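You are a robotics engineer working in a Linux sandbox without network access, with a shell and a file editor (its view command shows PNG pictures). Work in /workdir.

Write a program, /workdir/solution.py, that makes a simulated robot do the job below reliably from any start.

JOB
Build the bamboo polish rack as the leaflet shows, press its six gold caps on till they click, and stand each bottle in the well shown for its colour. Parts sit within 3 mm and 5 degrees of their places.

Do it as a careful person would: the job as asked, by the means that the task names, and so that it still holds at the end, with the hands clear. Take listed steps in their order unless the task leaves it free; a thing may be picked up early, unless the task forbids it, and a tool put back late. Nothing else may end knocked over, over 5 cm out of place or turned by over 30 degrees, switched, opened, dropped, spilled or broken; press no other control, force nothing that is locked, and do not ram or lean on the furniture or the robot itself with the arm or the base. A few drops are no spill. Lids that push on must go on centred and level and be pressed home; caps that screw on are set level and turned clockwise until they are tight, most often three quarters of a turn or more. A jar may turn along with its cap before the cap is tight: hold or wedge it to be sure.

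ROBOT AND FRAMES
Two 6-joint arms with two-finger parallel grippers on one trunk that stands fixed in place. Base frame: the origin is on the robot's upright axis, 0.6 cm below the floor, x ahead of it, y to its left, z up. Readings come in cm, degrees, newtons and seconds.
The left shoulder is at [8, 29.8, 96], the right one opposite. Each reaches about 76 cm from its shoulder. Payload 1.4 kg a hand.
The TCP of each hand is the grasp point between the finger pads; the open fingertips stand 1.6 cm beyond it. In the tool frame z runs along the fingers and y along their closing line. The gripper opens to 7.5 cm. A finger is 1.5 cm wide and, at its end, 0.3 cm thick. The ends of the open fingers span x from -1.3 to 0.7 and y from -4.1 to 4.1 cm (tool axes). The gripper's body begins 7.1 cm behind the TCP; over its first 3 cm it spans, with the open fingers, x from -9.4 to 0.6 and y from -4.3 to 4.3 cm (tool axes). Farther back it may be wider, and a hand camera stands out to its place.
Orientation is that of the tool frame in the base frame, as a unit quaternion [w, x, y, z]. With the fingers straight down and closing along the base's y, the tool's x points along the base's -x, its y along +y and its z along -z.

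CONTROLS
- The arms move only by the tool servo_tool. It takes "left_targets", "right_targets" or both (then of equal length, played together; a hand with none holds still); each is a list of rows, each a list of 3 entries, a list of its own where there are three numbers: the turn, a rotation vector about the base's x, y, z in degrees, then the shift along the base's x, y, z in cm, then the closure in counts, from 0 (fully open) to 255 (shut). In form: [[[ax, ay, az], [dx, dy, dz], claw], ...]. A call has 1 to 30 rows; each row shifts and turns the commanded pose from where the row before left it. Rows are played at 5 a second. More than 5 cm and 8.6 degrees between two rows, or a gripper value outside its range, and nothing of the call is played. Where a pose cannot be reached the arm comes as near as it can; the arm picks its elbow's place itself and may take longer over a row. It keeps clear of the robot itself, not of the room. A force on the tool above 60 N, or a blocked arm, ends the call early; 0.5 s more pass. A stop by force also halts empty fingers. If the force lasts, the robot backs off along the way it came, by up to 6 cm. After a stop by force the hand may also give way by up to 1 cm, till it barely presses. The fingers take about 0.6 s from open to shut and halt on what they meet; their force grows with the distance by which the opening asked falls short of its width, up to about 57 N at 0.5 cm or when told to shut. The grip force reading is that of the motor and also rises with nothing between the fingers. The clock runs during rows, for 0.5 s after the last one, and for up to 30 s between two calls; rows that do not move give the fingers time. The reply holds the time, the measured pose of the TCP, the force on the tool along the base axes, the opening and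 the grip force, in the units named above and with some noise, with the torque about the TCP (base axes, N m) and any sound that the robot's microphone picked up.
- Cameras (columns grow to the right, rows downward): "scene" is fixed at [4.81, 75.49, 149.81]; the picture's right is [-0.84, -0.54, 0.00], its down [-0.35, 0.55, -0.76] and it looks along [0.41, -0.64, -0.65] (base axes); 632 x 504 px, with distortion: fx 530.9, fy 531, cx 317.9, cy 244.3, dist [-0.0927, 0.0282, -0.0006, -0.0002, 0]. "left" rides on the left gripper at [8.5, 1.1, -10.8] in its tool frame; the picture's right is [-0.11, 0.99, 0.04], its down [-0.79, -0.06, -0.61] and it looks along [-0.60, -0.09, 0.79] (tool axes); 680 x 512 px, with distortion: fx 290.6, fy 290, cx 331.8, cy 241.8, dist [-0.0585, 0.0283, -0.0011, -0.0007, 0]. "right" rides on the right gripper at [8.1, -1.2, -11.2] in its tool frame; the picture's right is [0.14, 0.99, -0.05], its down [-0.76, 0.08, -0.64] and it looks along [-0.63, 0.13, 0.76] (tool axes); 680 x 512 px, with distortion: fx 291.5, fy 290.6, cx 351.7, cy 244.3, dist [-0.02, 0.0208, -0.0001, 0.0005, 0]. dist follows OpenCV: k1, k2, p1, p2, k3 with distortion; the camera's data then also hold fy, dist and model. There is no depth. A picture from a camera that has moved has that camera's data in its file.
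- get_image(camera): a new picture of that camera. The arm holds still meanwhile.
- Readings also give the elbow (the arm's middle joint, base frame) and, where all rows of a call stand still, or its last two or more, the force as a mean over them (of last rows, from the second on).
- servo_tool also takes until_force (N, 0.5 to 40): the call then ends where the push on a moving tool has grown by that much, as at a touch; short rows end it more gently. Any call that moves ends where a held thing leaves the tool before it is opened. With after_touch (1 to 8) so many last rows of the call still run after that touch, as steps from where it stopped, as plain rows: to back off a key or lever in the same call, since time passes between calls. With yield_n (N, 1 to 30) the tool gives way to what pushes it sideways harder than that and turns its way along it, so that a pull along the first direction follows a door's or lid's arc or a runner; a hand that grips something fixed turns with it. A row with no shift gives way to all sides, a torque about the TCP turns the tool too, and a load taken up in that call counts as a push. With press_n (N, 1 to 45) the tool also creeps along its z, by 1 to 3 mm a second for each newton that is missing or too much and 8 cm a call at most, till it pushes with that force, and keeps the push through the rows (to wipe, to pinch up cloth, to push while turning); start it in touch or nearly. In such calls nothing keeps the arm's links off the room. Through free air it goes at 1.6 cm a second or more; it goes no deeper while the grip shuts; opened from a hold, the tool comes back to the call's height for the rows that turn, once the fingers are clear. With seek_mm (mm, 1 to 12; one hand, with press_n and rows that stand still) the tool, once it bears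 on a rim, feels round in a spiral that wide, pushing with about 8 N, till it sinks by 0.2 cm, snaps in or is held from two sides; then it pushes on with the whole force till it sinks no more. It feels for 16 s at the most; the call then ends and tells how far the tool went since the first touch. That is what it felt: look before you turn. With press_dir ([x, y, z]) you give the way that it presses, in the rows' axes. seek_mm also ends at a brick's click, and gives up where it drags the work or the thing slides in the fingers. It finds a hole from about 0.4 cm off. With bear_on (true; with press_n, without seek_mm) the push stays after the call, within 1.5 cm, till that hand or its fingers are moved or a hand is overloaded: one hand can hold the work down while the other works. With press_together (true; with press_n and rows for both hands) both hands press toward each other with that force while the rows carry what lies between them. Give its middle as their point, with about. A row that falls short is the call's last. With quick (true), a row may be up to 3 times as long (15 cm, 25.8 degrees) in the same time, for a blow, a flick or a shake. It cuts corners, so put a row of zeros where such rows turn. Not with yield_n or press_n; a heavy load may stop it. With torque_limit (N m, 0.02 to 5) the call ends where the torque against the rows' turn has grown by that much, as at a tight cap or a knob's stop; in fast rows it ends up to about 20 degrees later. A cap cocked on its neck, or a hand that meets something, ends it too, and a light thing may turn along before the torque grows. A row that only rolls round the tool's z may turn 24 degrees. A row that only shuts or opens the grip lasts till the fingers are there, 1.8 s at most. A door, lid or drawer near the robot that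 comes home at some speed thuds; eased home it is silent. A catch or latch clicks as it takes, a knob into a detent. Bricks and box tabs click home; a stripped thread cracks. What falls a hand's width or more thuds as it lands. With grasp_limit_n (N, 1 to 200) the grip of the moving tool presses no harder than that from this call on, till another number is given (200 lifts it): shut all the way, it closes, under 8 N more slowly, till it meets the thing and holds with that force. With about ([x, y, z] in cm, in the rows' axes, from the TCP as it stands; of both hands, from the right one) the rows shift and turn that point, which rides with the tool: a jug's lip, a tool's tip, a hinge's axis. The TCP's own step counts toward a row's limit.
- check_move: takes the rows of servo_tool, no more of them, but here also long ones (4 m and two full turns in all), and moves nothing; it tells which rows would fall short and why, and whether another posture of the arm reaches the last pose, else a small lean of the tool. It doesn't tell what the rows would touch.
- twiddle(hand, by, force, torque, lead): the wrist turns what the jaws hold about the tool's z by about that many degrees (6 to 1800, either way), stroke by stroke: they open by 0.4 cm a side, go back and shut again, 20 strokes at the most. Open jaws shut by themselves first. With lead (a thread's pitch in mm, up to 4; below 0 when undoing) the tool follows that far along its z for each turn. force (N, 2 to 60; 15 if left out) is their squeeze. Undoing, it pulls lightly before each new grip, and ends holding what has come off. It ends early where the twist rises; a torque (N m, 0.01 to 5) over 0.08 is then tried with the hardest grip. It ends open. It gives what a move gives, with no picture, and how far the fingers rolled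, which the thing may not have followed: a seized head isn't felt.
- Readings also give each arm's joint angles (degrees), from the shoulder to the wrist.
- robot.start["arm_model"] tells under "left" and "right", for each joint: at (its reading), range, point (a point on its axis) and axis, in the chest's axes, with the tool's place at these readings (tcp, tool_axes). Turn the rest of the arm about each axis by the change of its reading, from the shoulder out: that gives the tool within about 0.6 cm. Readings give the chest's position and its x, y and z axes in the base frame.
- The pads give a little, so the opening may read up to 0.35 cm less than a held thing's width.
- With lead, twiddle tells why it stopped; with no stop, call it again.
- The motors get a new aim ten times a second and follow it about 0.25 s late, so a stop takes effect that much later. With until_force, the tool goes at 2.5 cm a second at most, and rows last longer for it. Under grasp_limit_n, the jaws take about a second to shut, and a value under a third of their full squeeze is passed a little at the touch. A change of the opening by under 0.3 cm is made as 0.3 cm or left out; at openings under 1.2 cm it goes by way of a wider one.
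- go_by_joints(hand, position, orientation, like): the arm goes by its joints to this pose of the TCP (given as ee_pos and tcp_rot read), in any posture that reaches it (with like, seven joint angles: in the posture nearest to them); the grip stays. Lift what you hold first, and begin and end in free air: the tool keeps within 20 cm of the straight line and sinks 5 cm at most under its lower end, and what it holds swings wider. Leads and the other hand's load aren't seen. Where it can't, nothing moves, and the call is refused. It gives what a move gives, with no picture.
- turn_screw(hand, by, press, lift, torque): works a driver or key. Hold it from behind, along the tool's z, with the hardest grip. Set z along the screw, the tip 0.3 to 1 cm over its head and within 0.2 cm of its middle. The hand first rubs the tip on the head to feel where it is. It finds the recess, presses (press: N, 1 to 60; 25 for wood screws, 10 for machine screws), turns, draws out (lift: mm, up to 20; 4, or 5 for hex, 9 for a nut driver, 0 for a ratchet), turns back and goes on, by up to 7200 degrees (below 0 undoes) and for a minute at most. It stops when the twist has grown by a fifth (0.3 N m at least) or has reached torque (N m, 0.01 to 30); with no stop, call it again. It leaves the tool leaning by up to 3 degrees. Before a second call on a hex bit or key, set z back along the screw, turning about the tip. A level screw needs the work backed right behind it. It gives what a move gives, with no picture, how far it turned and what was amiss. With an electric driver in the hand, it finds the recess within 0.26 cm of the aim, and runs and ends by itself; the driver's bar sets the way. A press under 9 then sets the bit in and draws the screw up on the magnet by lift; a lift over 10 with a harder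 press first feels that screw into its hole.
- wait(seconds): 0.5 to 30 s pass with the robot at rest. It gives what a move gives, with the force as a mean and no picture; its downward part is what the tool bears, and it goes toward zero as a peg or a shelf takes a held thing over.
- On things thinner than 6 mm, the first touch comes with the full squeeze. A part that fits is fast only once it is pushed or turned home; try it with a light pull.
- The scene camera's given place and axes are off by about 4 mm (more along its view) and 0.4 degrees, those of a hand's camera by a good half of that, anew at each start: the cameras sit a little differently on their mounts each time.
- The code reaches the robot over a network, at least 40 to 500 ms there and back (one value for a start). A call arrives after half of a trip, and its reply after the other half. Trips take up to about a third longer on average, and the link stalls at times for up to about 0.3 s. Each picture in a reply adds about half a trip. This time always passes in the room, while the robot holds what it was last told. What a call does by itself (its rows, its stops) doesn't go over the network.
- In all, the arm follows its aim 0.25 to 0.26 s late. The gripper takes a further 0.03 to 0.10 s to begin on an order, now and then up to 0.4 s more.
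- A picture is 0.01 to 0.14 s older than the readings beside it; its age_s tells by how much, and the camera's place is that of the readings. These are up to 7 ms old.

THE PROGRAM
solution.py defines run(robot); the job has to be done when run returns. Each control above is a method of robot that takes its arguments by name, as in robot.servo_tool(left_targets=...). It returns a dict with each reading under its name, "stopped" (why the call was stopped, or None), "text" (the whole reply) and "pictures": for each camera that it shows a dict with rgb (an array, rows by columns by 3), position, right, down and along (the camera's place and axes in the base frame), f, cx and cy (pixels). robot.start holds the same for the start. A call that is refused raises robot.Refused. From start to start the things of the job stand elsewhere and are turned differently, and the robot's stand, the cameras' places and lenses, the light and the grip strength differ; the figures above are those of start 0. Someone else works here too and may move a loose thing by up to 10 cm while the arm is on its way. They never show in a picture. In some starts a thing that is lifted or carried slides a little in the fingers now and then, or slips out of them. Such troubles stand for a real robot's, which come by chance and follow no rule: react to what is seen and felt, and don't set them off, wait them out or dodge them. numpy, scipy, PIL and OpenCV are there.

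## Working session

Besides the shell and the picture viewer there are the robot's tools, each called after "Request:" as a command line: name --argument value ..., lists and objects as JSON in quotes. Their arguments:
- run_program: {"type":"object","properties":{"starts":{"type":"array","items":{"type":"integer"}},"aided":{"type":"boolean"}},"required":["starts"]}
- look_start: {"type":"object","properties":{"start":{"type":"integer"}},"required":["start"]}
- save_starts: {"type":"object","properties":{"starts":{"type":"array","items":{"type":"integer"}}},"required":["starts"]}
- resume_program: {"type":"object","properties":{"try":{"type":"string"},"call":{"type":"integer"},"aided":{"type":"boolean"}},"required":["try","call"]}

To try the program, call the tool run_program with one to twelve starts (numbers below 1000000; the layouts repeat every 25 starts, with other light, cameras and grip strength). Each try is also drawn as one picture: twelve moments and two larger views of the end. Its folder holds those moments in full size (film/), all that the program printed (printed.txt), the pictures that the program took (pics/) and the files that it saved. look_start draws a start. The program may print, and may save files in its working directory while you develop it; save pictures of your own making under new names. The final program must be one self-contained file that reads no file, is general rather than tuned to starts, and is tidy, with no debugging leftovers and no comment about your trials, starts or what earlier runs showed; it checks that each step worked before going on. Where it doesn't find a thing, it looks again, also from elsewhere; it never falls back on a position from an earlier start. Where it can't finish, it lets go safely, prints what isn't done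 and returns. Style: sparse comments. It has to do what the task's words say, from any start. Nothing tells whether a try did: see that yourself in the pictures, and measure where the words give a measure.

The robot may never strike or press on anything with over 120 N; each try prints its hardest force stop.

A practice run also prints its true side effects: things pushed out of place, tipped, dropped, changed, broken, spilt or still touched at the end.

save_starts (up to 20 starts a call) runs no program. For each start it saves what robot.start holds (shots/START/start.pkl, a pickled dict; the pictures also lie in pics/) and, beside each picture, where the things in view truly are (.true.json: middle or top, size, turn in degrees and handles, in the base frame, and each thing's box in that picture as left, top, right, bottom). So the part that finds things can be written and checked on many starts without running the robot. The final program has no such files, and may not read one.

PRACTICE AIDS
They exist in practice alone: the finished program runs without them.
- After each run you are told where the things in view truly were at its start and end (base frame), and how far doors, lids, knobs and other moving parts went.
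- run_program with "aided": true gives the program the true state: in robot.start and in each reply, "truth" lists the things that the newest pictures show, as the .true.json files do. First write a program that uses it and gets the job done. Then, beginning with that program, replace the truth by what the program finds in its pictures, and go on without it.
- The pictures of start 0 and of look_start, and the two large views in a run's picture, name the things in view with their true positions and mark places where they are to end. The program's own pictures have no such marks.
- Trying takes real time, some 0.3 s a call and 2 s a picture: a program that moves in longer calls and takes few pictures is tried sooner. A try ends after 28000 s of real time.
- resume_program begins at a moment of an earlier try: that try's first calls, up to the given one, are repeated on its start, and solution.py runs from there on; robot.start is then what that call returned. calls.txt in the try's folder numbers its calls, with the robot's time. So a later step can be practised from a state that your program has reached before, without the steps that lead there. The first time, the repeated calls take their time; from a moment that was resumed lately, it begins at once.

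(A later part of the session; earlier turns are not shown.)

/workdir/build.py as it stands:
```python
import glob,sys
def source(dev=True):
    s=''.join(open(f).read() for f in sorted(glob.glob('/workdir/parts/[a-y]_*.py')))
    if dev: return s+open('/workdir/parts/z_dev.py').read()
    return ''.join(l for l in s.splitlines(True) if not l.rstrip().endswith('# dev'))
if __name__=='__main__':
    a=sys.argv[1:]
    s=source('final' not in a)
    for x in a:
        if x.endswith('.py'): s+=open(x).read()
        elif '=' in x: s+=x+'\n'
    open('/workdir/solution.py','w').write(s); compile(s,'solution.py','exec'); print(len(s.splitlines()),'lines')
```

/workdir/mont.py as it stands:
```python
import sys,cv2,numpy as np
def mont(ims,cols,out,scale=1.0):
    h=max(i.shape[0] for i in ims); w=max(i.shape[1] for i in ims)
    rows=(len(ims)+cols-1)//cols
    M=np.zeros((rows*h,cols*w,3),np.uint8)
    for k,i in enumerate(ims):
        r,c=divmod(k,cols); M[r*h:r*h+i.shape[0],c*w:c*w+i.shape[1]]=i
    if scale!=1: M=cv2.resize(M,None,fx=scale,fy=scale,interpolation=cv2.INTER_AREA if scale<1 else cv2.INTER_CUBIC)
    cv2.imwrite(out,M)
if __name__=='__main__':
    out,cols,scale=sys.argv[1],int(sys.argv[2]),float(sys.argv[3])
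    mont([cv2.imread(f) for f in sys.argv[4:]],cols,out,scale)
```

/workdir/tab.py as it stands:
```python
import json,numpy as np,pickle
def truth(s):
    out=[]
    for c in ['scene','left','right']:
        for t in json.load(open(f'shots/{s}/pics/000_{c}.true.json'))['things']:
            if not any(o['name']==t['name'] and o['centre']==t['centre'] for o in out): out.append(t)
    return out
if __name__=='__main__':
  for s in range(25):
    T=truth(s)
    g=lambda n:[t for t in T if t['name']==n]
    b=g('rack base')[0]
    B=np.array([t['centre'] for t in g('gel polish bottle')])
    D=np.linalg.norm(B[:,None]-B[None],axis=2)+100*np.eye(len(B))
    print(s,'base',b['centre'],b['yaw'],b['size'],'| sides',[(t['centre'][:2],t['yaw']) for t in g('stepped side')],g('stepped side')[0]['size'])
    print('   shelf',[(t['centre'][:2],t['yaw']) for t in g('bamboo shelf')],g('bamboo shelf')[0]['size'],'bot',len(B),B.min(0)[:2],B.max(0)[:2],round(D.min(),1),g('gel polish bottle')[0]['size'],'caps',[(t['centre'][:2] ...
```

Request:
run_program --starts '[51,52,54,57,58,59,61,63,64,65,66,67]' --aided true

```text
start 51: the program ran to its end; ended at 585 s after 399 calls; force stops 0; side effects: none; picture: runs/047_start51/film.png
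truly, at the start (base frame, cm): rack base middle [45.7, 0.7, 74.6], turned -83.0 degrees; stepped side middle [49.4, 28.2, 79.1], turned -164.0 degrees; stepped side middle [54.2, 29.6, 79.1], turned -164.0 degrees; bamboo shelf middle [32.1, -25.7, 74.4], turned -81.0 degrees; gel polish bottle middle [30.4, 34.5, 77.2], turned 55.0 degrees; gel polish bottle middle [30.4, 14.8, 77.2], turned 177.0 degrees; gel polish bottle middle [23.0, 19.4, 77.2], turned -110.0 degrees; bamboo shelf middle [41.5, -24.8, 74.4], turned -80.0 degrees; gel polish bottle middle [35.1, 30.7, 77.2], turned -147.0 degrees; gel polish bottle middle [37.9, 23.0, 77.2], turned 145.0 degrees; gel polish bottle middle [25.7, 40.5, 77.2], turned 89.0 degrees; bamboo shelf middle [48.4, -23.8, 74.4], turned -79.0 degrees; gel polish bottle middle [25.0, 24.2, 77.2], turned 151.0 degrees; gel polish bottle middle [32.6, 24.2, 77.2], turned 56.0 degrees; gel polish bottle middle [22.5, 10.4, 77.2], turned -122.0 degrees; locking cap middle [59.9, -35.9, 74.6], turned -13.0 degrees
truly, at the end (base frame, cm): rack base middle [42.6, 0.5, 74.6], turned -92.0 degrees; stepped side middle [52.4, 28.6, 78.5], turned -164.0 degrees; stepped side middle [55.4, 29.9, 79.0], turned -164.0 degrees; bamboo shelf middle [32.1, -25.7, 74.4], turned -81.0 degrees; gel polish bottle middle [30.4, 34.5, 77.2], turned 55.0 degrees; gel polish bottle middle [30.4, 14.8, 77.2], turned 177.0 degrees; gel polish bottle middle [23.0, 19.4, 77.2], turned -110.0 degrees; bamboo shelf middle [41.5, -24.8, 74.4], turned -80.0 degrees; gel polish bottle middle [35.1, 30.7, 77.2], turned -147.0 degrees; gel polish bottle middle [37.9, 23.0, 77.2], turned 145.0 degrees; gel polish bottle middle [25.7, 40.5, 77.2],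 turned 89.0 degrees; bamboo shelf middle [48.4, -23.8, 74.4], turned -79.0 degrees; gel polish bottle middle [25.0, 24.2, 77.2], turned 151.0 degrees; gel polish bottle middle [32.6, 24.2, 77.2], turned 56.0 degrees; gel polish bottle middle [22.5, 10.4, 77.2], turned -122.0 degrees; locking cap middle [59.9, -35.9, 74.6], turned -13.0 degrees
Trying again: a pose is out of the left arm's reach.
Trying again: the left arm was stopped: stopped in row 4 (left hand): the held thing left the tool; the commanded pose is now the measured one.
Trying again: a side wasn't found again.
Trying again: a side wasn't found again.
Trying again: a side wasn't found again.
Trying again: a side wasn't found again.
Trying again: a side wasn't found again.
Trying again: a side wasn't found again.
GAVE UP
Not done: install side [1]
Not done: install side [-1]
Not done: install shelf [0]
Not done: install shelf [1]
Not done: install shelf [2]
Not done: install cap [2, -1]
Not done: install cap [2, 1]
Not done: install cap [1, -1]
Not done: install cap [1, 1]
Not done: install cap [0, -1]
Not done: install cap [0, 1]
Not done: press cap [0, 1]
Not done: press cap [1, 1]
Not done: press cap [2, 1]
Not done: press cap [0, -1]
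Not done: press cap [1, -1]
Not done: press cap [2, -1]
Not done: install bottle [2, 2]
Not done: install bottle [2, 1]
Not done: install bottle [2, 0]
Not done: install bottle [1, 2]
Not done: install bottle [1, 1]
Not done: install bottle [1, 0]
Not done: install bottle [0, 2]
Not done: install bottle [0, 1]
Not done: install bottle [0, 0]
Not done: check bottles
Not done: withdraw

start 52: the program ran to its end; ended at 999 s after 630 calls; force stops 1, the hardest at 60 N; side effects: none; picture: runs/047_start52/film.png
truly, at the start (base frame, cm): rack base middle [46.5, -9.7, 75.8], turned -71.0 degrees; stepped side middle [49.4, 19.6, 80.1], turned 152.0 degrees; stepped side middle [53.7, 17.4, 80.1], turned 152.0 degrees; bamboo shelf middle [32.1, -35.0, 75.6], turned -95.0 degrees; gel polish bottle middle [40.5, 20.5, 78.3], turned 133.0 degrees; gel polish bottle middle [41.8, 37.5, 78.3], turned -129.0 degrees; gel polish bottle middle [31.2, 20.0, 78.3], turned 59.0 degrees; bamboo shelf middle [41.0, -36.3, 75.6], turned -84.0 degrees; gel polish bottle middle [45.2, 22.9, 78.3], turned -33.0 degrees; gel polish bottle middle [29.0, 28.2, 78.3], turned -97.0 degrees; gel polish bottle middle [29.9, 5.7, 78.3], turned 138.0 degrees; bamboo shelf middle [49.9, -34.9, 75.6], turned -98.0 degrees; gel polish bottle middle [32.4, 11.2, 78.3], turned -143.0 degrees; gel polish bottle middle [45.6, 32.2, 78.3], turned 1.0 degrees; gel polish bottle middle [28.4, 14.8, 78.3], turned 31.0 degrees; locking cap middle [68.9, -38.7, 75.8], turned 115.0 degrees
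truly, at the end (base frame, cm): rack base middle [39.1, -6.9, 75.8], turned -78.0 degrees; stepped side middle [40.9, -15.5, 80.3], turned -78.0 degrees; stepped side middle [37.3, 1.6, 80.3], turned -78.0 degrees; bamboo shelf middle [34.5, -7.9, 78.9], turned 102.0 degrees; gel polish bottle middle [40.5, 20.5, 78.3], turned 133.0 degrees; gel polish bottle middle [41.8, 37.5, 78.3], turned -129.0 degrees; bamboo shelf middle [39.1, -6.9, 81.3], turned 102.0 degrees; gel polish bottle middle [45.2, 22.9, 78.3], turned -33.0 degrees; gel polish bottle middle [29.9, 5.7, 78.3], turned 138.0 degrees; bamboo shelf middle [43.7, -6.0, 83.7], turned -78.0 degrees; gel polish bottle middle [32.4, 11.2, 78.3], turned -143.0 degrees; gel polish bottle middle [45.6, 32.2, 78.3], turned 1.0 degrees; gel polish bottle middle [28.4, 14.8, 78.3], turned 31.0 degrees; locking cap middle [32.7, 0.7, 80.2], turned -176.0 degrees; locking cap middle [41.9, 2.6, 85.1], turned 159.0 degrees; locking cap middle [45.5, -14.6, 85.1], turned -78.0 degrees
Trying again: a part isn't where it was.
Trying again: the left arm was stopped: stopped in row 2 (left hand): the force on the tool passed its limit at 60 N (the readings are from after the stop); the commanded pose is now the measured one.
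Trying again: a cap didn't click.
Trying again: a cap didn't click.
Trying again: the right arm fell short.
Trying again: the right arm fell short.
Trying again: the right arm fell short.
Trying again: the right arm fell short.
Trying again: the right arm fell short.
Trying again: the right arm fell short.
Trying again: the right arm fell short.
Trying again: the right arm fell short.
GAVE UP
Not done: install bottle [2, 2]
Not done: install bottle [2, 1]
Not done: install bottle [2, 0]
Not done: install bottle [1, 2]
Not done: install bottle [1, 1]
Not done: install bottle [1, 0]
Not done: install bottle [0, 2]
Not done: install bottle [0, 1]
Not done: install bottle [0, 0]
Not done: check bottles
Not done: withdraw
Not confirmed: no click was heard from cap [2, -1]

start 54: the program ran to its end; ended at 979 s after 621 calls; force stops 0; side effects: none; picture: runs/047_start54/film.png
truly, at the start (base frame, cm): rack base middle [50.5, -3.1, 76.2], turned -78.0 degrees; stepped side middle [53.5, 24.1, 80.6], turned 160.0 degrees; stepped side middle [58.1, 22.4, 80.6], turned 160.0 degrees; bamboo shelf middle [35.3, -37.6, 75.9], turned -74.0 degrees; gel polish bottle middle [31.8, 27.0, 78.7], turned -92.0 degrees; gel polish bottle middle [36.6, 23.4, 78.7], turned 134.0 degrees; gel polish bottle middle [37.5, 8.6, 78.7], turned -114.0 degrees; bamboo shelf middle [43.4, -32.5, 75.9], turned -83.0 degrees; gel polish bottle middle [29.0, 11.5, 78.7], turned -86.0 degrees; gel polish bottle middle [38.2, 14.6, 78.7], turned 40.0 degrees; gel polish bottle middle [46.4, 39.4, 78.7], turned 125.0 degrees; bamboo shelf middle [51.0, -31.6, 75.9], turned -88.0 degrees; gel polish bottle middle [36.6, 31.0, 78.7], turned 84.0 degrees; gel polish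 bottle middle [30.3, -2.0, 78.7], turned 71.0 degrees; gel polish bottle middle [37.2, 38.6, 78.7], turned 161.0 degrees; locking cap middle [61.6, -37.7, 76.1], turned -120.0 degrees
truly, at the end (base frame, cm): rack base middle [40.9, -6.0, 76.2], turned -79.0 degrees; stepped side middle [42.6, -14.8, 80.7], turned -79.0 degrees; stepped side middle [39.1, 2.7, 80.7], turned -78.0 degrees; bamboo shelf middle [36.2, -7.0, 79.3], turned 101.0 degrees; gel polish bottle middle [35.2, -2.4, 82.4], turned -162.0 degrees; gel polish bottle middle [36.1, -7.0, 82.4], turned 64.0 degrees; gel polish bottle middle [37.1, -11.6, 82.4], turned -156.0 degrees; bamboo shelf middle [40.8, -6.1, 81.7], turned 101.0 degrees; gel polish bottle middle [39.9, -1.4, 84.8], turned -112.0 degrees; gel polish bottle middle [40.8, -6.0, 84.8], turned 30.0 degrees; gel polish bottle middle [41.7, -10.8, 84.8], turned 61.0 degrees; bamboo shelf middle [45.5, -5.1, 84.2], turned 101.0 degrees; gel polish bottle middle [44.6, -0.6, 87.3], turned 35.0 degrees; gel polish bottle middle [45.5, -5.2, 87.3], turned 96.0 degrees; gel polish bottle middle [46.4, -9.8, 87.3], turned 135.0 degrees; locking cap middle [47.3, -13.8, 85.5], turned -92.0 degrees
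Trying again: a part isn't where it was.
Trying again: a part isn't where it was.

start 57: the program ran to its end; ended at 356 s after 221 calls; force stops 0; side effects: none; picture: runs/047_start57/film.png
truly, at the start (base frame, cm): rack base middle [46.4, -1.1, 76.2], turned -84.0 degrees; stepped side middle [49.0, 29.8, 80.7], turned -152.0 degrees; stepped side middle [53.5, 32.2, 80.7], turned -152.0 degrees; bamboo shelf middle [34.1, -30.3, 76.0], turned -78.0 degrees; gel polish bottle middle [33.6, 24.7, 78.8], turned -46.0 degrees; gel polish bottle middle [40.4, 25.4, 78.8], turned -87.0 degrees; gel polish bottle middle [24.8, 37.5, 78.8], turned -130.0 degrees; bamboo shelf middle [41.4, -27.6, 76.0], turned -85.0 degrees; gel polish bottle middle [36.3, 40.3, 78.8], turned -169.0 degrees; gel polish bottle middle [31.9, 14.8, 78.8], turned 59.0 degrees; gel polish bottle middle [31.5, 32.6, 78.8], turned -25.0 degrees; bamboo shelf middle [49.0, -27.0, 76.0], turned -88.0 degrees; gel polish bottle middle [25.3, 14.4, 78.8], turned -155.0 degrees; gel polish bottle middle [28.3, 29.2, 78.8], turned 166.0 degrees; gel polish bottle middle [41.1, 34.0, 78.8], turned 47.0 degrees; locking cap middle [28.8, -15.0, 76.1], turned -7.0 degrees
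truly, at the end (base frame, cm): rack base middle [41.4, -1.4, 76.2], turned -92.0 degrees; stepped side middle [41.1, -10.5, 80.9], turned -92.0 degrees; stepped side middle [41.8, 7.8, 80.9], turned -92.0 degrees; bamboo shelf middle [36.6, -1.1, 79.4], turned 88.0 degrees; gel polish bottle middle [33.6, 24.7, 78.8], turned -46.0 degrees; gel polish bottle middle [40.4, 25.4, 78.8], turned -87.0 degrees; gel polish bottle middle [24.8, 37.5, 78.8], turned -130.0 degrees; bamboo shelf middle [41.5, -1.3, 81.9], turned -92.0 degrees; gel polish bottle middle [36.3, 40.3, 78.8], turned -169.0 degrees; gel polish bottle middle [31.9, 14.8, 78.8], turned 59.0 degrees; gel polish bottle middle [31.5, 32.6, 78.8], turned -25.0 degrees; bamboo shelf middle [46.4, -1.5, 84.5], turned -92.0 degrees; gel polish bottle middle [25.3, 14.4, 78.8], turned -155.0 degrees; gel polish bottle middle [28.3, 29.2, 78.8], turned 166.0 degrees; gel polish bottle middle [41.1, 34.0, 78.8], turned 47.0 degrees; locking cap middle [28.8, -15.0, 76.1], turned -7.0 degrees
Trying again: the left arm fell short.
Trying again: the left arm fell short.
Trying again: the left arm fell short.
Trying again: the left arm fell short.
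Trying again: the left arm fell short.
Trying again: the left arm fell short.
Trying again: the left arm fell short.
Trying again: the left arm fell short.
GAVE UP
Not done: install cap [2, -1]
Not done: install cap [2, 1]
Not done: install cap [1, -1]
Not done: install cap [1, 1]
Not done: install cap [0, -1]
Not done: install cap [0, 1]
Not done: press cap [0, 1]
Not done: press cap [1, 1]
Not done: press cap [2, 1]
Not done: press cap [0, -1]
Not done: press cap [1, -1]
Not done: press cap [2, -1]
Not done: install bottle [2, 2]
Not done: install bottle [2, 1]
Not done: install bottle [2, 0]
Not done: install bottle [1, 2]
Not done: install bottle [1, 1]
Not done: install bottle [1, 0]
Not done: install bottle [0, 2]
Not done: install bottle [0, 1]
Not done: install bottle [0, 0]
Not done: check bottles
Not done: withdraw

start 58: the program ran to its end; ended at 799 s after 533 calls; force stops 0; side effects: none; picture: runs/047_start58/film.png
truly, at the start (base frame, cm): rack base middle [44.3, 8.3, 75.5], turned -97.0 degrees; stepped side middle [48.1, 35.8, 79.9], turned -168.0 degrees; stepped side middle [53.0, 36.9, 79.9], turned -168.0 degrees; bamboo shelf middle [31.1, -15.8, 75.2], turned -78.0 degrees; gel polish bottle middle [31.6, 35.3, 78.0], turned -7.0 degrees; gel polish bottle middle [25.8, 34.9, 78.0], turned -13.0 degrees; gel polish bottle middle [40.4, 43.6, 78.0], turned -134.0 degrees; bamboo shelf middle [39.3, -22.1, 75.2], turned -83.0 degrees; gel polish bottle middle [36.3, 46.4, 78.0], turned -84.0 degrees; gel polish bottle middle [36.1, 32.9, 78.0], turned -30.0 degrees; gel polish bottle middle [24.5, 44.1, 78.0], turned 120.0 degrees; bamboo shelf middle [48.4, -17.5, 75.2], turned -75.0 degrees; gel polish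 bottle middle [39.7, 51.4, 78.0], turned 164.0 degrees; gel polish bottle middle [22.8, 51.0, 78.0], turned 141.0 degrees; gel polish bottle middle [32.9, 24.3, 78.0], turned 102.0 degrees; locking cap middle [57.6, -25.8, 75.4], turned 168.0 degrees
truly, at the end (base frame, cm): rack base middle [38.1, 7.3, 75.5], turned -98.0 degrees; stepped side middle [36.8, -1.6, 80.1], turned -98.0 degrees; stepped side middle [39.2, 16.2, 80.1], turned -97.0 degrees; bamboo shelf middle [33.2, 8.0, 78.6], turned -98.0 degrees; gel polish bottle middle [33.9, 12.7, 81.7], turned -35.0 degrees; gel polish bottle middle [33.2, 8.0, 81.7], turned -137.0 degrees; gel polish bottle middle [32.6, 3.2, 81.7], turned 124.0 degrees; bamboo shelf middle [38.0, 7.4, 81.0], turned -98.0 degrees; gel polish bottle middle [38.6, 12.0, 84.2], turned -124.0 degrees; gel polish bottle middle [38.0, 7.4, 84.2], turned -37.0 degrees; gel polish bottle middle [37.4, 2.6, 84.2], turned 6.0 degrees; bamboo shelf middle [42.7, 6.7, 83.5], turned 82.0 degrees; gel polish bottle middle [43.3, 11.4, 86.7], turned 112.0 degrees; gel polish bottle middle [42.7, 6.7, 86.7], turned 42.0 degrees; gel polish bottle middle [42.1, 1.9, 86.7], turned 76.0 degrees; locking cap middle [41.6, -2.2, 84.9], turned -142.0 degrees

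start 59: the program ran to its end; ended at 872 s after 551 calls; force stops 0; side effects: none; picture: runs/047_start59/film.png
truly, at the start (base frame, cm): rack base middle [43.7, -11.4, 74.5], turned -96.0 degrees; stepped side middle [49.4, 13.9, 79.1], turned 171.0 degrees; stepped side middle [54.5, 13.1, 79.1], turned 171.0 degrees; bamboo shelf middle [27.7, -35.4, 74.3], turned -90.0 degrees; gel polish bottle middle [29.0, 30.6, 77.1], turned 66.0 degrees; gel polish bottle middle [41.6, 21.4, 77.1], turned 93.0 degrees; gel polish bottle middle [28.7, 25.5, 77.1], turned 36.0 degrees; bamboo shelf middle [35.4, -37.7, 74.3], turned -95.0 degrees; gel polish bottle middle [31.7, 16.9, 77.1], turned -120.0 degrees; gel polish bottle middle [26.4, 15.6, 77.1], turned 180.0 degrees; gel polish bottle middle [30.4, 12.0, 77.1], turned -93.0 degrees; bamboo shelf middle [43.6, -38.2, 74.3], turned -105.0 degrees; gel polish bottle middle [46.2, 32.8, 77.1], turned 41.0 degrees; gel polish bottle middle [34.1, 26.6, 77.1], turned -110.0 degrees; gel polish bottle middle [27.9, 4.5, 77.1], turned 108.0 degrees; locking cap middle [57.0, -34.2, 74.4], turned 33.0 degrees
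truly, at the end (base frame, cm): rack base middle [39.1, -12.6, 74.5], turned -80.0 degrees; stepped side middle [40.6, -21.8, 79.3], turned -80.0 degrees; stepped side middle [37.5, -3.4, 79.3], turned -80.0 degrees; bamboo shelf middle [34.0, -13.4, 77.7], turned 99.0 degrees; gel polish bottle middle [33.2, -8.6, 81.0], turned -43.0 degrees; gel polish bottle middle [34.1, -13.5, 81.0], turned 44.0 degrees; gel polish bottle middle [34.9, -18.3, 81.0], turned -123.0 degrees; bamboo shelf middle [39.0, -12.7, 80.3], turned 99.0 degrees; gel polish bottle middle [38.2, -7.8, 83.6], turned -159.0 degrees; gel polish bottle middle [39.0, -12.6, 83.6], turned 115.0 degrees; gel polish bottle middle [39.8, -17.5, 83.6], turned -138.0 degrees; bamboo shelf middle [43.8, -11.8, 82.9], turned -80.0 degrees; gel polish bottle middle [43.0, -6.9, 86.2], turned -24.0 degrees; gel polish bottle middle [43.9, -11.8, 86.2], turned 141.0 degrees; gel polish bottle middle [44.7, -16.7, 86.2], turned 60.0 degrees; locking cap middle [32.6, -4.3, 79.1], turned 85.0 degrees
Trying again: a part isn't where it was.

start 61: the program ran to its end; ended at 428 s after 222 calls; force stops 0; side effects: none; picture: runs/047_start61/film.png
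truly, at the start (base frame, cm): rack base middle [43.0, -4.8, 74.5], turned -97.0 degrees; stepped side middle [50.6, 19.2, 78.8], turned 179.0 degrees; stepped side middle [55.4, 19.1, 78.8], turned 179.0 degrees; bamboo shelf middle [27.3, -36.1, 74.3], turned -85.0 degrees; gel polish bottle middle [23.4, 26.7, 77.0], turned 106.0 degrees; gel polish bottle middle [35.9, 39.2, 77.0], turned -171.0 degrees; gel polish bottle middle [27.6, 11.2, 77.0], turned -83.0 degrees; bamboo shelf middle [36.2, -34.6, 74.3], turned -93.0 degrees; gel polish bottle middle [25.3, 6.9, 77.0], turned -54.0 degrees; gel polish bottle middle [22.6, 35.4, 77.0], turned -55.0 degrees; gel polish bottle middle [35.5, 21.4, 77.0], turned 177.0 degrees; bamboo shelf middle [47.5, -31.6, 74.3], turned -81.0 degrees; gel polish bottle middle [48.1, 30.5, 77.0], turned -135.0 degrees; gel polish bottle middle [30.9, 31.7, 77.0], turned -177.0 degrees; gel polish bottle middle [32.0, 11.1, 77.0], turned -114.0 degrees; locking cap middle [58.5, -50.4, 74.5], turned 158.0 degrees
truly, at the end (base frame, cm): rack base middle [40.0, -3.0, 74.5], turned -90.0 degrees; stepped side middle [40.0, -11.7, 79.0], turned -90.0 degrees; stepped side middle [40.0, 5.8, 79.0], turned -90.0 degrees; bamboo shelf middle [35.4, -2.9, 77.6], turned 90.0 degrees; gel polish bottle middle [23.4, 26.7, 77.0], turned 106.0 degrees; gel polish bottle middle [27.6, 11.2, 77.0], turned -83.0 degrees; bamboo shelf middle [40.0, -2.9, 80.0], turned 90.0 degrees; gel polish bottle middle [25.3, 6.9, 77.0], turned -54.0 degrees; gel polish bottle middle [22.6, 35.4, 77.0], turned -55.0 degrees; gel polish bottle middle [35.5, 21.4, 77.0], turned 177.0 degrees; bamboo shelf middle [44.7, -3.0, 82.4], turned 91.0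 degrees; gel polish bottle middle [48.1, 30.5, 77.0], turned -135.0 degrees; gel polish bottle middle [30.9, 31.7, 77.0], turned -177.0 degrees; gel polish bottle middle [32.0, 11.1, 77.0], turned -114.0 degrees; locking cap middle [58.5, -50.4, 74.5], turned 158.0 degrees; locking cap middle [27.9, -14.1, 74.5], turned -23.0 degrees
Trying again: the left arm fell short.
Trying again: the left arm fell short.
Trying again: the left arm fell short.
Trying again: the left arm fell short.
Trying again: the left arm fell short.
Trying again: the left arm fell short.
Trying again: the left arm fell short.
Trying again: the left arm fell short.
GAVE UP
Not done: install cap [2, -1]
Not done: install cap [2, 1]
Not done: install cap [1, -1]
Not done: install cap [1, 1]
Not done: install cap [0, -1]
Not done: install cap [0, 1]
Not done: press cap [0, 1]
Not done: press cap [1, 1]
Not done: press cap [2, 1]
Not done: press cap [0, -1]
Not done: press cap [1, -1]
Not done: press cap [2, -1]
Not done: install bottle [2, 2]
Not done: install bottle [2, 1]
Not done: install bottle [2, 0]
Not done: install bottle [1, 2]
Not done: install bottle [1, 1]
Not done: install bottle [1, 0]
Not done: install bottle [0, 2]
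Not done: install bottle [0, 1]
Not done: install bottle [0, 0]
Not done: check bottles
Not done: withdraw

start 63: the program ran to its end; ended at 514 s after 329 calls; force stops 0; side effects: none; picture: runs/047_start63/film.png
truly, at the start (base frame, cm): rack base middle [47.2, 4.9, 75.0], turned -79.0 degrees; stepped side middle [54.1, 32.9, 79.5], turned 173.0 degrees; stepped side middle [59.1, 32.3, 79.5], turned 173.0 degrees; bamboo shelf middle [35.7, -25.0, 74.7], turned -82.0 degrees; gel polish bottle middle [28.1, 13.3, 77.6], turned -146.0 degrees; gel polish bottle middle [37.5, 42.4, 77.6], turned -39.0 degrees; gel polish bottle middle [27.6, 20.6, 77.6], turned 162.0 degrees; bamboo shelf middle [43.1, -24.0, 74.7], turned -80.0 degrees; gel polish bottle middle [32.9, 15.5, 77.6], turned -76.0 degrees; gel polish bottle middle [32.6, 32.5, 77.6], turned -115.0 degrees; gel polish bottle middle [46.0, 39.8, 77.6], turned 93.0 degrees; bamboo shelf middle [50.5, -23.2, 74.7], turned -81.0 degrees; gel polish bottle middle [29.8, 41.2, 77.6], turned -137.0 degrees; gel polish bottle middle [29.6, 25.8, 77.6], turned -154.0 degrees; gel polish bottle middle [40.7, 22.2, 77.6], turned -74.0 degrees; locking cap middle [59.1, -9.0, 74.9], turned -82.0 degrees
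truly, at the end (base frame, cm): rack base middle [41.1, 2.8, 75.0], turned -94.0 degrees; stepped side middle [40.5, -6.3, 79.7], turned -94.0 degrees; stepped side middle [41.9, 11.9, 79.7], turned -94.0 degrees; bamboo shelf middle [36.3, 3.2, 78.2], turned -94.0 degrees; gel polish bottle middle [28.1, 13.3, 77.6], turned -146.0 degrees; gel polish bottle middle [37.5, 42.4, 77.6], turned -39.0 degrees; gel polish bottle middle [27.6, 20.6, 77.6], turned 162.0 degrees; bamboo shelf middle [41.2, 2.9, 80.7], turned 86.0 degrees; gel polish bottle middle [34.2, 21.9, 77.6], turned -62.0 degrees; gel polish bottle middle [32.6, 32.5, 77.6], turned -115.0 degrees; gel polish bottle middle [46.0, 39.8, 77.6], turned 93.0 degrees; bamboo shelf middle [46.1, 2.4, 83.2], turned 86.0 degrees; gel polish bottle middle [29.8, 41.2, 77.6], turned -137.0 degrees; gel polish bottle middle [29.6, 25.8, 77.6], turned -154.0 degrees; gel polish bottle middle [40.7, 22.2, 77.6], turned -74.0 degrees; locking cap middle [41.9, 12.0, 82.2], turned -75.0 degrees
Trying again: a cap can't be reached.
Trying again: a cap can't be reached.
Trying again: a cap can't be reached.
Trying again: a cap can't be reached.
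Trying again: a cap can't be reached.
Trying again: a cap can't be reached.
Trying again: a cap can't be reached.
Trying again: a cap can't be reached.
GAVE UP
Not done: install cap [0, 1]
Not done: press cap [0, 1]
Not done: press cap [1, 1]
Not done: press cap [2, 1]
Not done: press cap [0, -1]
Not done: press cap [1, -1]
Not done: press cap [2, -1]
Not done: install bottle [2, 2]
Not done: install bottle [2, 1]
Not done: install bottle [2, 0]
Not done: install bottle [1, 2]
Not done: install bottle [1, 1]
Not done: install bottle [1, 0]
Not done: install bottle [0, 2]
Not done: install bottle [0, 1]
Not done: install bottle [0, 0]
Not done: check bottles
Not done: withdraw

start 64: the program ran to its end; ended at 915 s after 538 calls; force stops 0; side effects: none; picture: runs/047_start64/film.png
truly, at the start (base frame, cm): rack base middle [45.7, 1.4, 74.6], turned -75.0 degrees; stepped side middle [52.0, 30.0, 78.8], turned 167.0 degrees; stepped side middle [56.7, 28.9, 78.8], turned 167.0 degrees; bamboo shelf middle [30.4, -23.0, 74.3], turned -93.0 degrees; gel polish bottle middle [43.6, 19.9, 77.0], turned 155.0 degrees; gel polish bottle middle [30.4, 29.5, 77.0], turned -116.0 degrees; gel polish bottle middle [32.6, 23.8, 77.0], turned 64.0 degrees; bamboo shelf middle [39.5, -26.3, 74.3], turned -94.0 degrees; gel polish bottle middle [34.0, 17.3, 77.0], turned 1.0 degrees; gel polish bottle middle [39.2, 27.8, 77.0], turned 16.0 degrees; gel polish bottle middle [28.1, -5.0, 77.0], turned -64.0 degrees; bamboo shelf middle [46.6, -28.0, 74.3], turned -96.0 degrees; gel polish bottle middle [39.7, 41.2, 77.0], turned 65.0 degrees; gel polish bottle middle [29.7, 14.0, 77.0], turned -165.0 degrees; gel polish bottle middle [47.1, 39.2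, 77.0], turned -48.0 degrees; locking cap middle [56.6, -34.1, 74.5], turned -6.0 degrees
truly, at the end (base frame, cm): rack base middle [40.6, 1.3, 74.6], turned -91.0 degrees; stepped side middle [40.4, -7.4, 79.0], turned -91.0 degrees; stepped side middle [40.8, 10.0, 79.0], turned -91.0 degrees; bamboo shelf middle [35.9, 1.4, 77.6], turned -91.0 degrees; gel polish bottle middle [36.0, 6.0, 80.6], turned 90.0 degrees; gel polish bottle middle [35.8, 1.5, 80.6], turned 167.0 degrees; gel polish bottle middle [35.8, -3.2, 80.6], turned 3.0 degrees; bamboo shelf middle [40.5, 1.3, 80.0], turned -91.0 degrees; gel polish bottle middle [40.6, 5.9, 83.0], turned -58.0 degrees; gel polish bottle middle [40.5, 1.3, 83.0], turned -58.0 degrees; gel polish bottle middle [40.4, -3.3, 83.0], turned -83.0 degrees; bamboo shelf middle [45.1, 1.2, 82.4], turned -91.0 degrees; gel polish bottle middle [45.2, 5.8, 85.4], turned 3.0 degrees; gel polish bottle middle [45.2, 1.2, 85.4], turned 168.0 degrees; gel polish bottle middle [45.1, -3.4, 85.4], turned -109.0 degrees; locking cap middle [40.8, 10.0, 81.3], turned -4.0 degrees

start 65: the program ran to its end; ended at 964 s after 543 calls; force stops 0; side effects: none; picture: runs/047_start65/film.png
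truly, at the start (base frame, cm): rack base middle [47.5, -3.5, 76.2], turned -81.0 degrees; stepped side middle [50.7, 27.8, 80.4], turned 155.0 degrees; stepped side middle [55.1, 25.7, 80.4], turned 153.0 degrees; bamboo shelf middle [31.3, -32.5, 75.9], turned -95.0 degrees; gel polish bottle middle [44.0, 18.7, 78.6], turned -64.0 degrees; gel polish bottle middle [30.2, 0.1, 78.6], turned -104.0 degrees; gel polish bottle middle [29.1, 35.8, 78.6], turned -49.0 degrees; bamboo shelf middle [41.4, -32.0, 75.9], turned -94.0 degrees; gel polish bottle middle [27.5, 22.2, 78.6], turned -134.0 degrees; gel polish bottle middle [35.4, 12.9, 78.6], turned 42.0 degrees; gel polish bottle middle [32.3, 18.4, 78.6], turned -79.0 degrees; bamboo shelf middle [47.5, -32.1, 75.9], turned -95.0 degrees; gel polish bottle middle [36.1, 28.6, 78.6], turned -101.0 degrees; gel polish bottle middle [48.0, 13.8, 78.6], turned -91.0 degrees; gel polish bottle middle [30.7, 28.0, 78.6], turned 33.0 degrees; locking cap middle [57.7, -46.6, 76.1], turned -163.0 degrees
truly, at the end (base frame, cm): rack base middle [40.7, -1.6, 76.2], turned -88.0 degrees; stepped side middle [41.0, -10.3, 80.6], turned -87.0 degrees; stepped side middle [40.3, 7.1, 80.6], turned -87.0 degrees; bamboo shelf middle [36.0, -1.8, 79.2], turned 92.0 degrees; gel polish bottle middle [35.8, 2.7, 82.2], turned -122.0 degrees; gel polish bottle middle [36.0, -1.9, 82.2], turned -132.0 degrees; gel polish bottle middle [36.2, -6.5, 82.2], turned -129.0 degrees; bamboo shelf middle [40.6, -1.6, 81.6], turned 92.0 degrees; gel polish bottle middle [40.4, 2.9, 84.6], turned -179.0 degrees; gel polish bottle middle [40.6, -1.6, 84.6], turned -2.0 degrees; gel polish bottle middle [40.8, -6.3, 84.6], turned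 -102.0 degrees; bamboo shelf middle [45.2, -1.5, 84.0], turned 92.0 degrees; gel polish bottle middle [45.0, 3.1, 87.0], turned -133.0 degrees; gel polish bottle middle [45.3, -1.5, 87.0], turned -115.0 degrees; gel polish bottle middle [45.4, -6.1, 87.0], turned -67.0 degrees; locking cap middle [40.3, 7.1, 82.9], turned -137.0 degrees

start 66: the program did not end by itself; ended at 130 s after 95 calls; force stops 0; side effects: none; picture: runs/047_start66/film.png
truly, at the start (base frame, cm): rack base middle [44.4, -6.5, 75.6], turned -107.0 degrees; stepped side middle [53.1, 22.9, 80.0], turned -176.0 degrees; stepped side middle [58.0, 23.3, 80.0], turned -176.0 degrees; bamboo shelf middle [28.5, -33.8, 75.4], turned -86.0 degrees; gel polish bottle middle [32.9, 10.8, 78.1], turned 86.0 degrees; gel polish bottle middle [32.3, 30.8, 78.1], turned -151.0 degrees; gel polish bottle middle [48.1, 38.0, 78.1], turned -135.0 degrees; bamboo shelf middle [35.8, -31.1, 75.4], turned -94.0 degrees; gel polish bottle middle [28.0, 24.6, 78.1], turned -20.0 degrees; gel polish bottle middle [29.6, 18.2, 78.1], turned -55.0 degrees; gel polish bottle middle [33.5, 21.9, 78.1], turned 172.0 degrees; bamboo shelf middle [42.9, -34.2, 75.4], turned -102.0 degrees; gel polish bottle middle [41.6, 26.8, 78.1], turned -162.0 degrees; gel polish bottle middle [39.8, 14.9, 78.1], turned -108.0 degrees; gel polish bottle middle [41.2, 34.1, 78.1], turned -1.0 degrees; locking cap middle [56.5, -33.6, 75.6], turned 54.0 degrees
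truly, at the end (base frame, cm): rack base middle [44.4, -6.5, 75.6], turned -107.0 degrees; stepped side middle [53.1, 22.9, 80.0], turned -176.0 degrees; stepped side middle [58.0, 23.3, 80.0], turned -176.0 degrees; bamboo shelf middle [28.5, -33.8, 75.4], turned -86.0 degrees; gel polish bottle middle [32.9, 10.8, 78.1], turned 86.0 degrees; gel polish bottle middle [32.3, 30.8, 78.1], turned -151.0 degrees; gel polish bottle middle [48.1, 38.0, 78.1], turned -135.0 degrees; bamboo shelf middle [35.8, -31.1, 75.4], turned -94.0 degrees; gel polish bottle middle [28.0, 24.6, 78.1], turned -20.0 degrees; gel polish bottle middle [29.6, 18.2, 78.1], turned -55.0 degrees; gel polish bottle middle [33.5, 21.9, 78.1], turned 172.0 degrees; bamboo shelf middle [42.9, -34.2, 75.4], turned -102.0 degrees; gel polish bottle middle [41.6, 26.8, 78.1], turned -162.0 degrees; gel polish bottle middle [39.8, 14.9, 78.1], turned -108.0 degrees; gel polish bottle middle [41.2, 34.1, 78.1], turned -1.0 degrees; locking cap middle [56.5, -33.6, 75.6], turned 54.0 degrees

start 67: the program did not end by itself; ended at 44 s after 38 calls; force stops 0; side effects: none; picture: runs/047_start67/film.png
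truly, at the start (base frame, cm): rack base middle [48.8, 8.8, 75.8], turned -95.0 degrees; stepped side middle [54.6, 33.0, 80.3], turned -163.0 degrees; stepped side middle [59.4, 34.5, 80.3], turned -163.0 degrees; bamboo shelf middle [32.9, -18.8, 75.6], turned -98.0 degrees; gel polish bottle middle [28.6, 46.2, 78.4], turned -160.0 degrees; gel polish bottle middle [35.8, 37.5, 78.4], turned -157.0 degrees; gel polish bottle middle [31.8, 25.9, 78.4], turned -124.0 degrees; bamboo shelf middle [40.9, -17.7, 75.6], turned -87.0 degrees; gel polish bottle middle [40.2, 43.0, 78.4], turned -176.0 degrees; gel polish bottle middle [40.1, 37.4, 78.4], turned 163.0 degrees; gel polish bottle middle [30.9, 19.1, 78.4], turned 26.0 degrees; bamboo shelf middle [50.4, -19.3, 75.6], turned -82.0 degrees; gel polish bottle middle [36.5, 47.5, 78.4], turned -74.0 degrees; gel polish bottle middle [35.9, 30.9, 78.4], turned 100.0 degrees; gel polish bottle middle [46.7, 24.3, 78.4], turned 145.0 degrees; locking cap middle [73.5, -21.2, 75.8], turned -127.0 degrees
truly, at the end (base frame, cm): rack base middle [48.8, 8.8, 75.8], turned -95.0 degrees; stepped side middle [54.6, 33.0, 80.3], turned -163.0 degrees; stepped side middle [59.4, 34.5, 80.3], turned -163.0 degrees; bamboo shelf middle [32.9, -18.8, 75.6], turned -98.0 degrees; gel polish bottle middle [28.6, 46.2, 78.4], turned -160.0 degrees; gel polish bottle middle [35.8, 37.5, 78.4], turned -157.0 degrees; gel polish bottle middle [31.8, 25.9, 78.4], turned -124.0 degrees; bamboo shelf middle [40.9, -17.7, 75.6], turned -87.0 degrees; gel polish bottle middle [40.2, 43.0, 78.4], turned -176.0 degrees; gel polish bottle middle [40.1, 37.4, 78.4], turned 163.0 degrees; gel polish bottle middle [30.9, 19.1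, 78.4], turned 26.0 degrees; bamboo shelf middle [50.4, -19.3, 75.6], turned -82.0 degrees; gel polish bottle middle [36.5, 47.5, 78.4], turned -74.0 degrees; gel polish bottle middle [35.9, 30.9, 78.4], turned 100.0 degrees; gel polish bottle middle [46.7, 24.3, 78.4], turned 145.0 degrees; locking cap middle [73.5, -21.2, 75.8], turned -127.0 degrees
```

```bash
cd /workdir && ls -la --time-style=full-iso runs/047_start51/out.txt runs/047_start51/state/0*sweep.pkl runs/047_start66/out.txt runs/047_start67/out.txt runs/047_start65/out.txt | cut -c30-; tail -3 runs/047_start66/out.txt | cut -c1-200; cat runs/047_start66/printed.txt | tail -5; tail -2 runs/047_start67/out.txt | cut -c1-200; cat runs/047_start67/printed.txt | tail; df -h /workdir /tmp | tail -2; free -g | head -2; du -sh runs
```

```text
4417 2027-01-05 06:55:04.014013300 +0000 runs/047_start51/out.txt
6336 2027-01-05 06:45:50.892886220 +0000 runs/047_start51/state/038_sweep.pkl
5304 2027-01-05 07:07:15.817398766 +0000 runs/047_start65/out.txt
 985 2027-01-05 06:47:26.672890260 +0000 runs/047_start66/out.txt
 254 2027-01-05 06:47:00.436889153 +0000 runs/047_start67/out.txt
[38] found cap [ 55.98 -23.35  -0.15] 2 0.99
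[38] found cap [ 60.49 -44.98  -0.04] -2 0.99
[38] found cap [ 51.59 -24.57  -0.02] -5 0.98
[38] found shelf [ 50.14 -19.74  -0.03] 98 1.4
[38] found shelf [ 32.38 -18.99   0.07] 81 1.37
/dev/vda        252G  6.8G   75G   9% /
/dev/vda        252G  6.8G   75G   9% /
               total        used        free      shared  buff/cache   available
Mem:               3           0           2           0           0           3
5.2G	runs
```

```bash
cd /workdir && (dmesg 2>/dev/null | grep -i -E "killed process|oom" | tail -4 | cut -c1-220); free -m | head -2; ./lg 047_start51 400 | sed -n '22,75p'
```

```text
               total        used        free      shared  buff/cache   available
Mem:            3983         361        2887          13         968        3621
[104] retrack False ['side'] 0.64 0.71
[104] fit side5:0.37
[107] retrack False ['side'] 0.89 0.91
[109] retrack False ['side'] 0.82 0.82
[109] fit side5:0.36
[150] retrack False ['side'] 0.72 0.72
[150] fit side5:0.35
[152] retrack False ['side'] 0.77 0.78
[152] fit side5:0.33
[154] retrack False ['side'] 0.67 0.71
[159] retrack False ['side'] 0.83 0.83
[159] fit side5:0.30
[200] retrack False ['side'] 0.71 0.69
[200] fit side5:0.35
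[202] retrack False ['side'] 0.78 0.78
[202] fit side5:0.38
[204] retrack False ['side'] 0.68 0.7
[207] retrack False ['side'] 0.8 0.81
[209] retrack False ['side'] 0.82 0.81
[209] fit side5:0.36
[251] retrack False ['side'] 0.71 0.73
[251] fit side5:0.34
[253] retrack False ['side'] 0.75 0.74
[253] fit side5:0.36
[255] retrack False ['side'] 0.72 0.72
[258] retrack False ['side'] 0.79 0.8
[260] retrack False ['side'] 0.81 0.81
[260] fit side5:0.37
[301] retrack False ['side'] 0.71 0.69
[301] fit side5:0.34
[303] retrack False ['side'] 0.77 0.79
[303] fit side5:0.37
[305] retrack False ['side'] 0.72 0.73
[308] retrack False ['side'] 0.79 0.81
[310] retrack False ['side'] 0.81 0.81
[310] fit side5:0.34
[351] retrack False ['side'] 0.7 0.68
[351] fit side5:0.30
[353] retrack False ['side'] 0.76 0.76
[353] fit side5:0.35
[355] retrack False ['side'] 0.72 0.73
[358] retrack False ['side'] 0.79 0.8
[360] retrack False ['side'] 0.82 0.82
[360] fit side5:0.35
[398] Traceback (most recent call last):
 File "solution.py", line 2317, in run
 job.build()
 ~~~~~~~~~^^
 File "solution.py", line 2199, in build
 self.bench.find_again(thing)
 ~~~~~~~~~~~~~~~~~~~~~^^^^^^^
 File "solution.py", line 1481, in find_again

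[399] time 591.21 69.59
```

```bash
cd /workdir && W=400 ./lg 047_start57 400 | grep -n -A8 "CARRY cap" | head -24; W=400 ./lg 047_start61 400 | grep -n -A6 "CARRY cap" | head -14
```

```text
84:[194] CARRY cap 16 [2, -1] left tilt 12 [0. 0. 1.01] 0.04 0.09 True
85-[196] TEXT ['left hand out of reach, approached as far as the arm can: row 15 (row 15: the arm would meet the other arm; short by 0.6 cm and 0.0 degrees)', 'the left forearm leant on something, up to 4 N']
86-[197] resync left [-0.66 1.99 8.18 -8.99 -0.18 0.16]
87-[197] TROUBLE the left arm fell short
88:[198] CARRY cap 16 [2, -1] left tilt 12 [0. 0. 1.01] 0.04 0.09 True
89-[199] TEXT ['left hand out of reach, approached as far as the arm can: row 1 (row 1: the arm would meet the other arm; short by 1.4 cm and 1.0 degrees)']
90-[200] resync left [ 0.15 1.48 11.45 -13.17 -0.16 0.64]
91-[200] TROUBLE the left arm fell short
92:[201] CARRY cap 16 [2, -1] left tilt 12 [0. 0. 1.01] 0.04 0.09 True
93-[202] TEXT ['left hand out of reach, approached as far as the arm can: row 2 (row 2: the arm would meet the other arm; short by 2.5 cm and 0.0 degrees)']
94-[203] resync left [ 0.28 0.71 12.95 -13.75 -0.21 0.37]
95-[203] TROUBLE the left arm fell short
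96:[204] CARRY cap 16 [2, -1] left tilt 12 [0. 0. 1.01] 0.04 0.09 True
97-[205] TEXT ['left hand out of reach, approached as far as the arm can: row 2 (row 2: the arm would meet the other arm; short by 3.2 cm and 1.0 degrees)']
98-[206] resync left [ 0.83 -4.01 24.66 -20.74 -0.26 0.92]
99-[206] TROUBLE the left arm fell short
100:[207] CARRY cap 16 [2, -1] left tilt 12 [0. 0. 1.01] 0.04 0.09 True
101-[208] TEXT ['left hand out of reach, approached as far as the arm can: row 2 (row 2: the arm would meet the other arm; short by 2.8 cm and 1.0 degrees)']
102-[209] resync left [ 0.76 2.46 10.43 -11.94 -0.02 0.53]
103-[209] TROUBLE the left arm fell short
104:[210] CARRY cap 16 [2, -1] left tilt 12 [0. 0. 1.01] 0.04 0.09 True
105-[211] TEXT ['left hand out of reach, approached as far as the arm can: row 2 (row 2: the arm would meet the other arm; short by 3.3 cm and 1.0 degrees)']
106-[212] resync left [ 0.67 2.67 9.08 -11.13 0.02 0.42]
107-[212] TROUBLE the left arm fell short
74:[195] CARRY cap 15 [2, -1] left tilt 12 [0. 0. 1.01] 0.08 0.09 True
75-[197] TEXT ['left hand out of reach, approached as far as the arm can: row 15 (row 15: the arm would meet the other arm; short by 0.7 cm and 1.0 degrees)']
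76-[198] resync left [-0.32 3.62 4.44 -7.37 0.08 0.15]
77-[198] TROUBLE the left arm fell short
78:[199] CARRY cap 15 [2, -1] left tilt 12 [0. 0. 1.01] 0.08 0.09 True
79-[200] TEXT ['left hand out of reach, approached as far as the arm can: row 1 (row 1: the arm would meet the other arm; short by 0.7 cm and 0.0 degrees)']
80-[201] resync left [ -0.49 2.63 10.04 -12.59 0.09 -0.38]
81-[201] TROUBLE the left arm fell short
82:[202] CARRY cap 15 [2, -1] left tilt 12 [0. 0. 1.01] 0.08 0.09 True
83-[203] TEXT ['left hand out of reach, approached as far as the arm can: row 2 (row 2: the arm would meet the other arm; short by 3.1 cm and 0.0 degrees)']
84-[204] resync left [ -0.76 2.16 11.37 -13.65 -0.36 -0.68]
85-[204] TROUBLE the left arm fell short
86:[205] CARRY cap 15 [2, -1] left tilt 12 [0. 0. 1.01] 0.08 0.09 True
87-[206] TEXT ['left hand out of reach, approached as far as the arm can: row 2 (row 2: the arm would meet the other arm; short by 3.7 cm and 0.0 degrees)']
```

```bash
cd /workdir && ls runs/047_start57/film/ | tr '\n' ' '; grep -h "leant\|meet\|touch" runs/04[3-7]*/out.txt | sed -E 's/\[[0-9]+\] TEXT//; s/row [0-9]+//g; s/short by.*degrees//' | sort | uniq -c | cut -c1-220; cat > t42.py <<'E'
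from lib import *
F=sorted(glob.glob('runs/047_start57/film/*')); G=sorted(glob.glob('runs/047_start51/film/*'))
ims=[cv2.resize(cv2.imread(f),(632,504)) for f in (F[11],)]+[cv2.resize(cv2.imread(f'runs/047_start51/ov/{n:03d}.jpg'),(632,504)) for n in (104,)]
cv2.imwrite('v/m.png',np.hstack(ims))
E
python3 t42.py;  ./lg 047_start51 400 | sed -n '8,22p'
```

```text
00_0s.png 01_17s.png 02_40s.png 03_72s.png 04_90s.png 05_117s.png 06_138s.png 07_180s.png 08_214s.png 09_255s.png 10_318s.png 11_356s.png       1     arm, R, touch, stroke = self.planner.rake(thing)
      1  ['left hand out of reach, approached as far as the arm can:  (: the arm would meet the other arm; )', 'the left forearm leant on something, up to 4 N']
      1  ['left hand out of reach, approached as far as the arm can:  (: the arm would meet the other arm; )', 'the left forearm leant on something, up to 7 N']
     14  ['left hand out of reach, approached as far as the arm can:  (: the arm would meet the other arm; )']
      8  ['right hand out of reach, approached as far as the arm can:  (: the arm would meet the other arm; )']
[86] CARRY side 4 [1] left tilt 30 [0. 2.22 3.57] 0.76 0.77 True
[89] before grip 0.89 0.04
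[92] grip 1.1 1.16 50.3
[94] retrack False ['side'] 0.85 0.84
[94] fit side4:0.78
[94] TROUBLE a pose is out of the left arm's reach
[96] TEXT ['stopped in row 4 (left hand): the held thing left the tool; the commanded pose is now the measured one']
[96] TROUBLE the left arm was stopped: stopped in row 4 (left hand): the held thing left the tool; the commanded pose is now the measured one
[100] retrack True ['side'] 0.64 0.7
[100] retrack False ['side'] 0.64 0.66
[100] fit side5:0.22
[102] retrack False ['side'] 0.76 0.75
[102] fit side5:0.34
[104] retrack True ['side'] 0.64 0.41
[104] retrack False ['side'] 0.64 0.71
```

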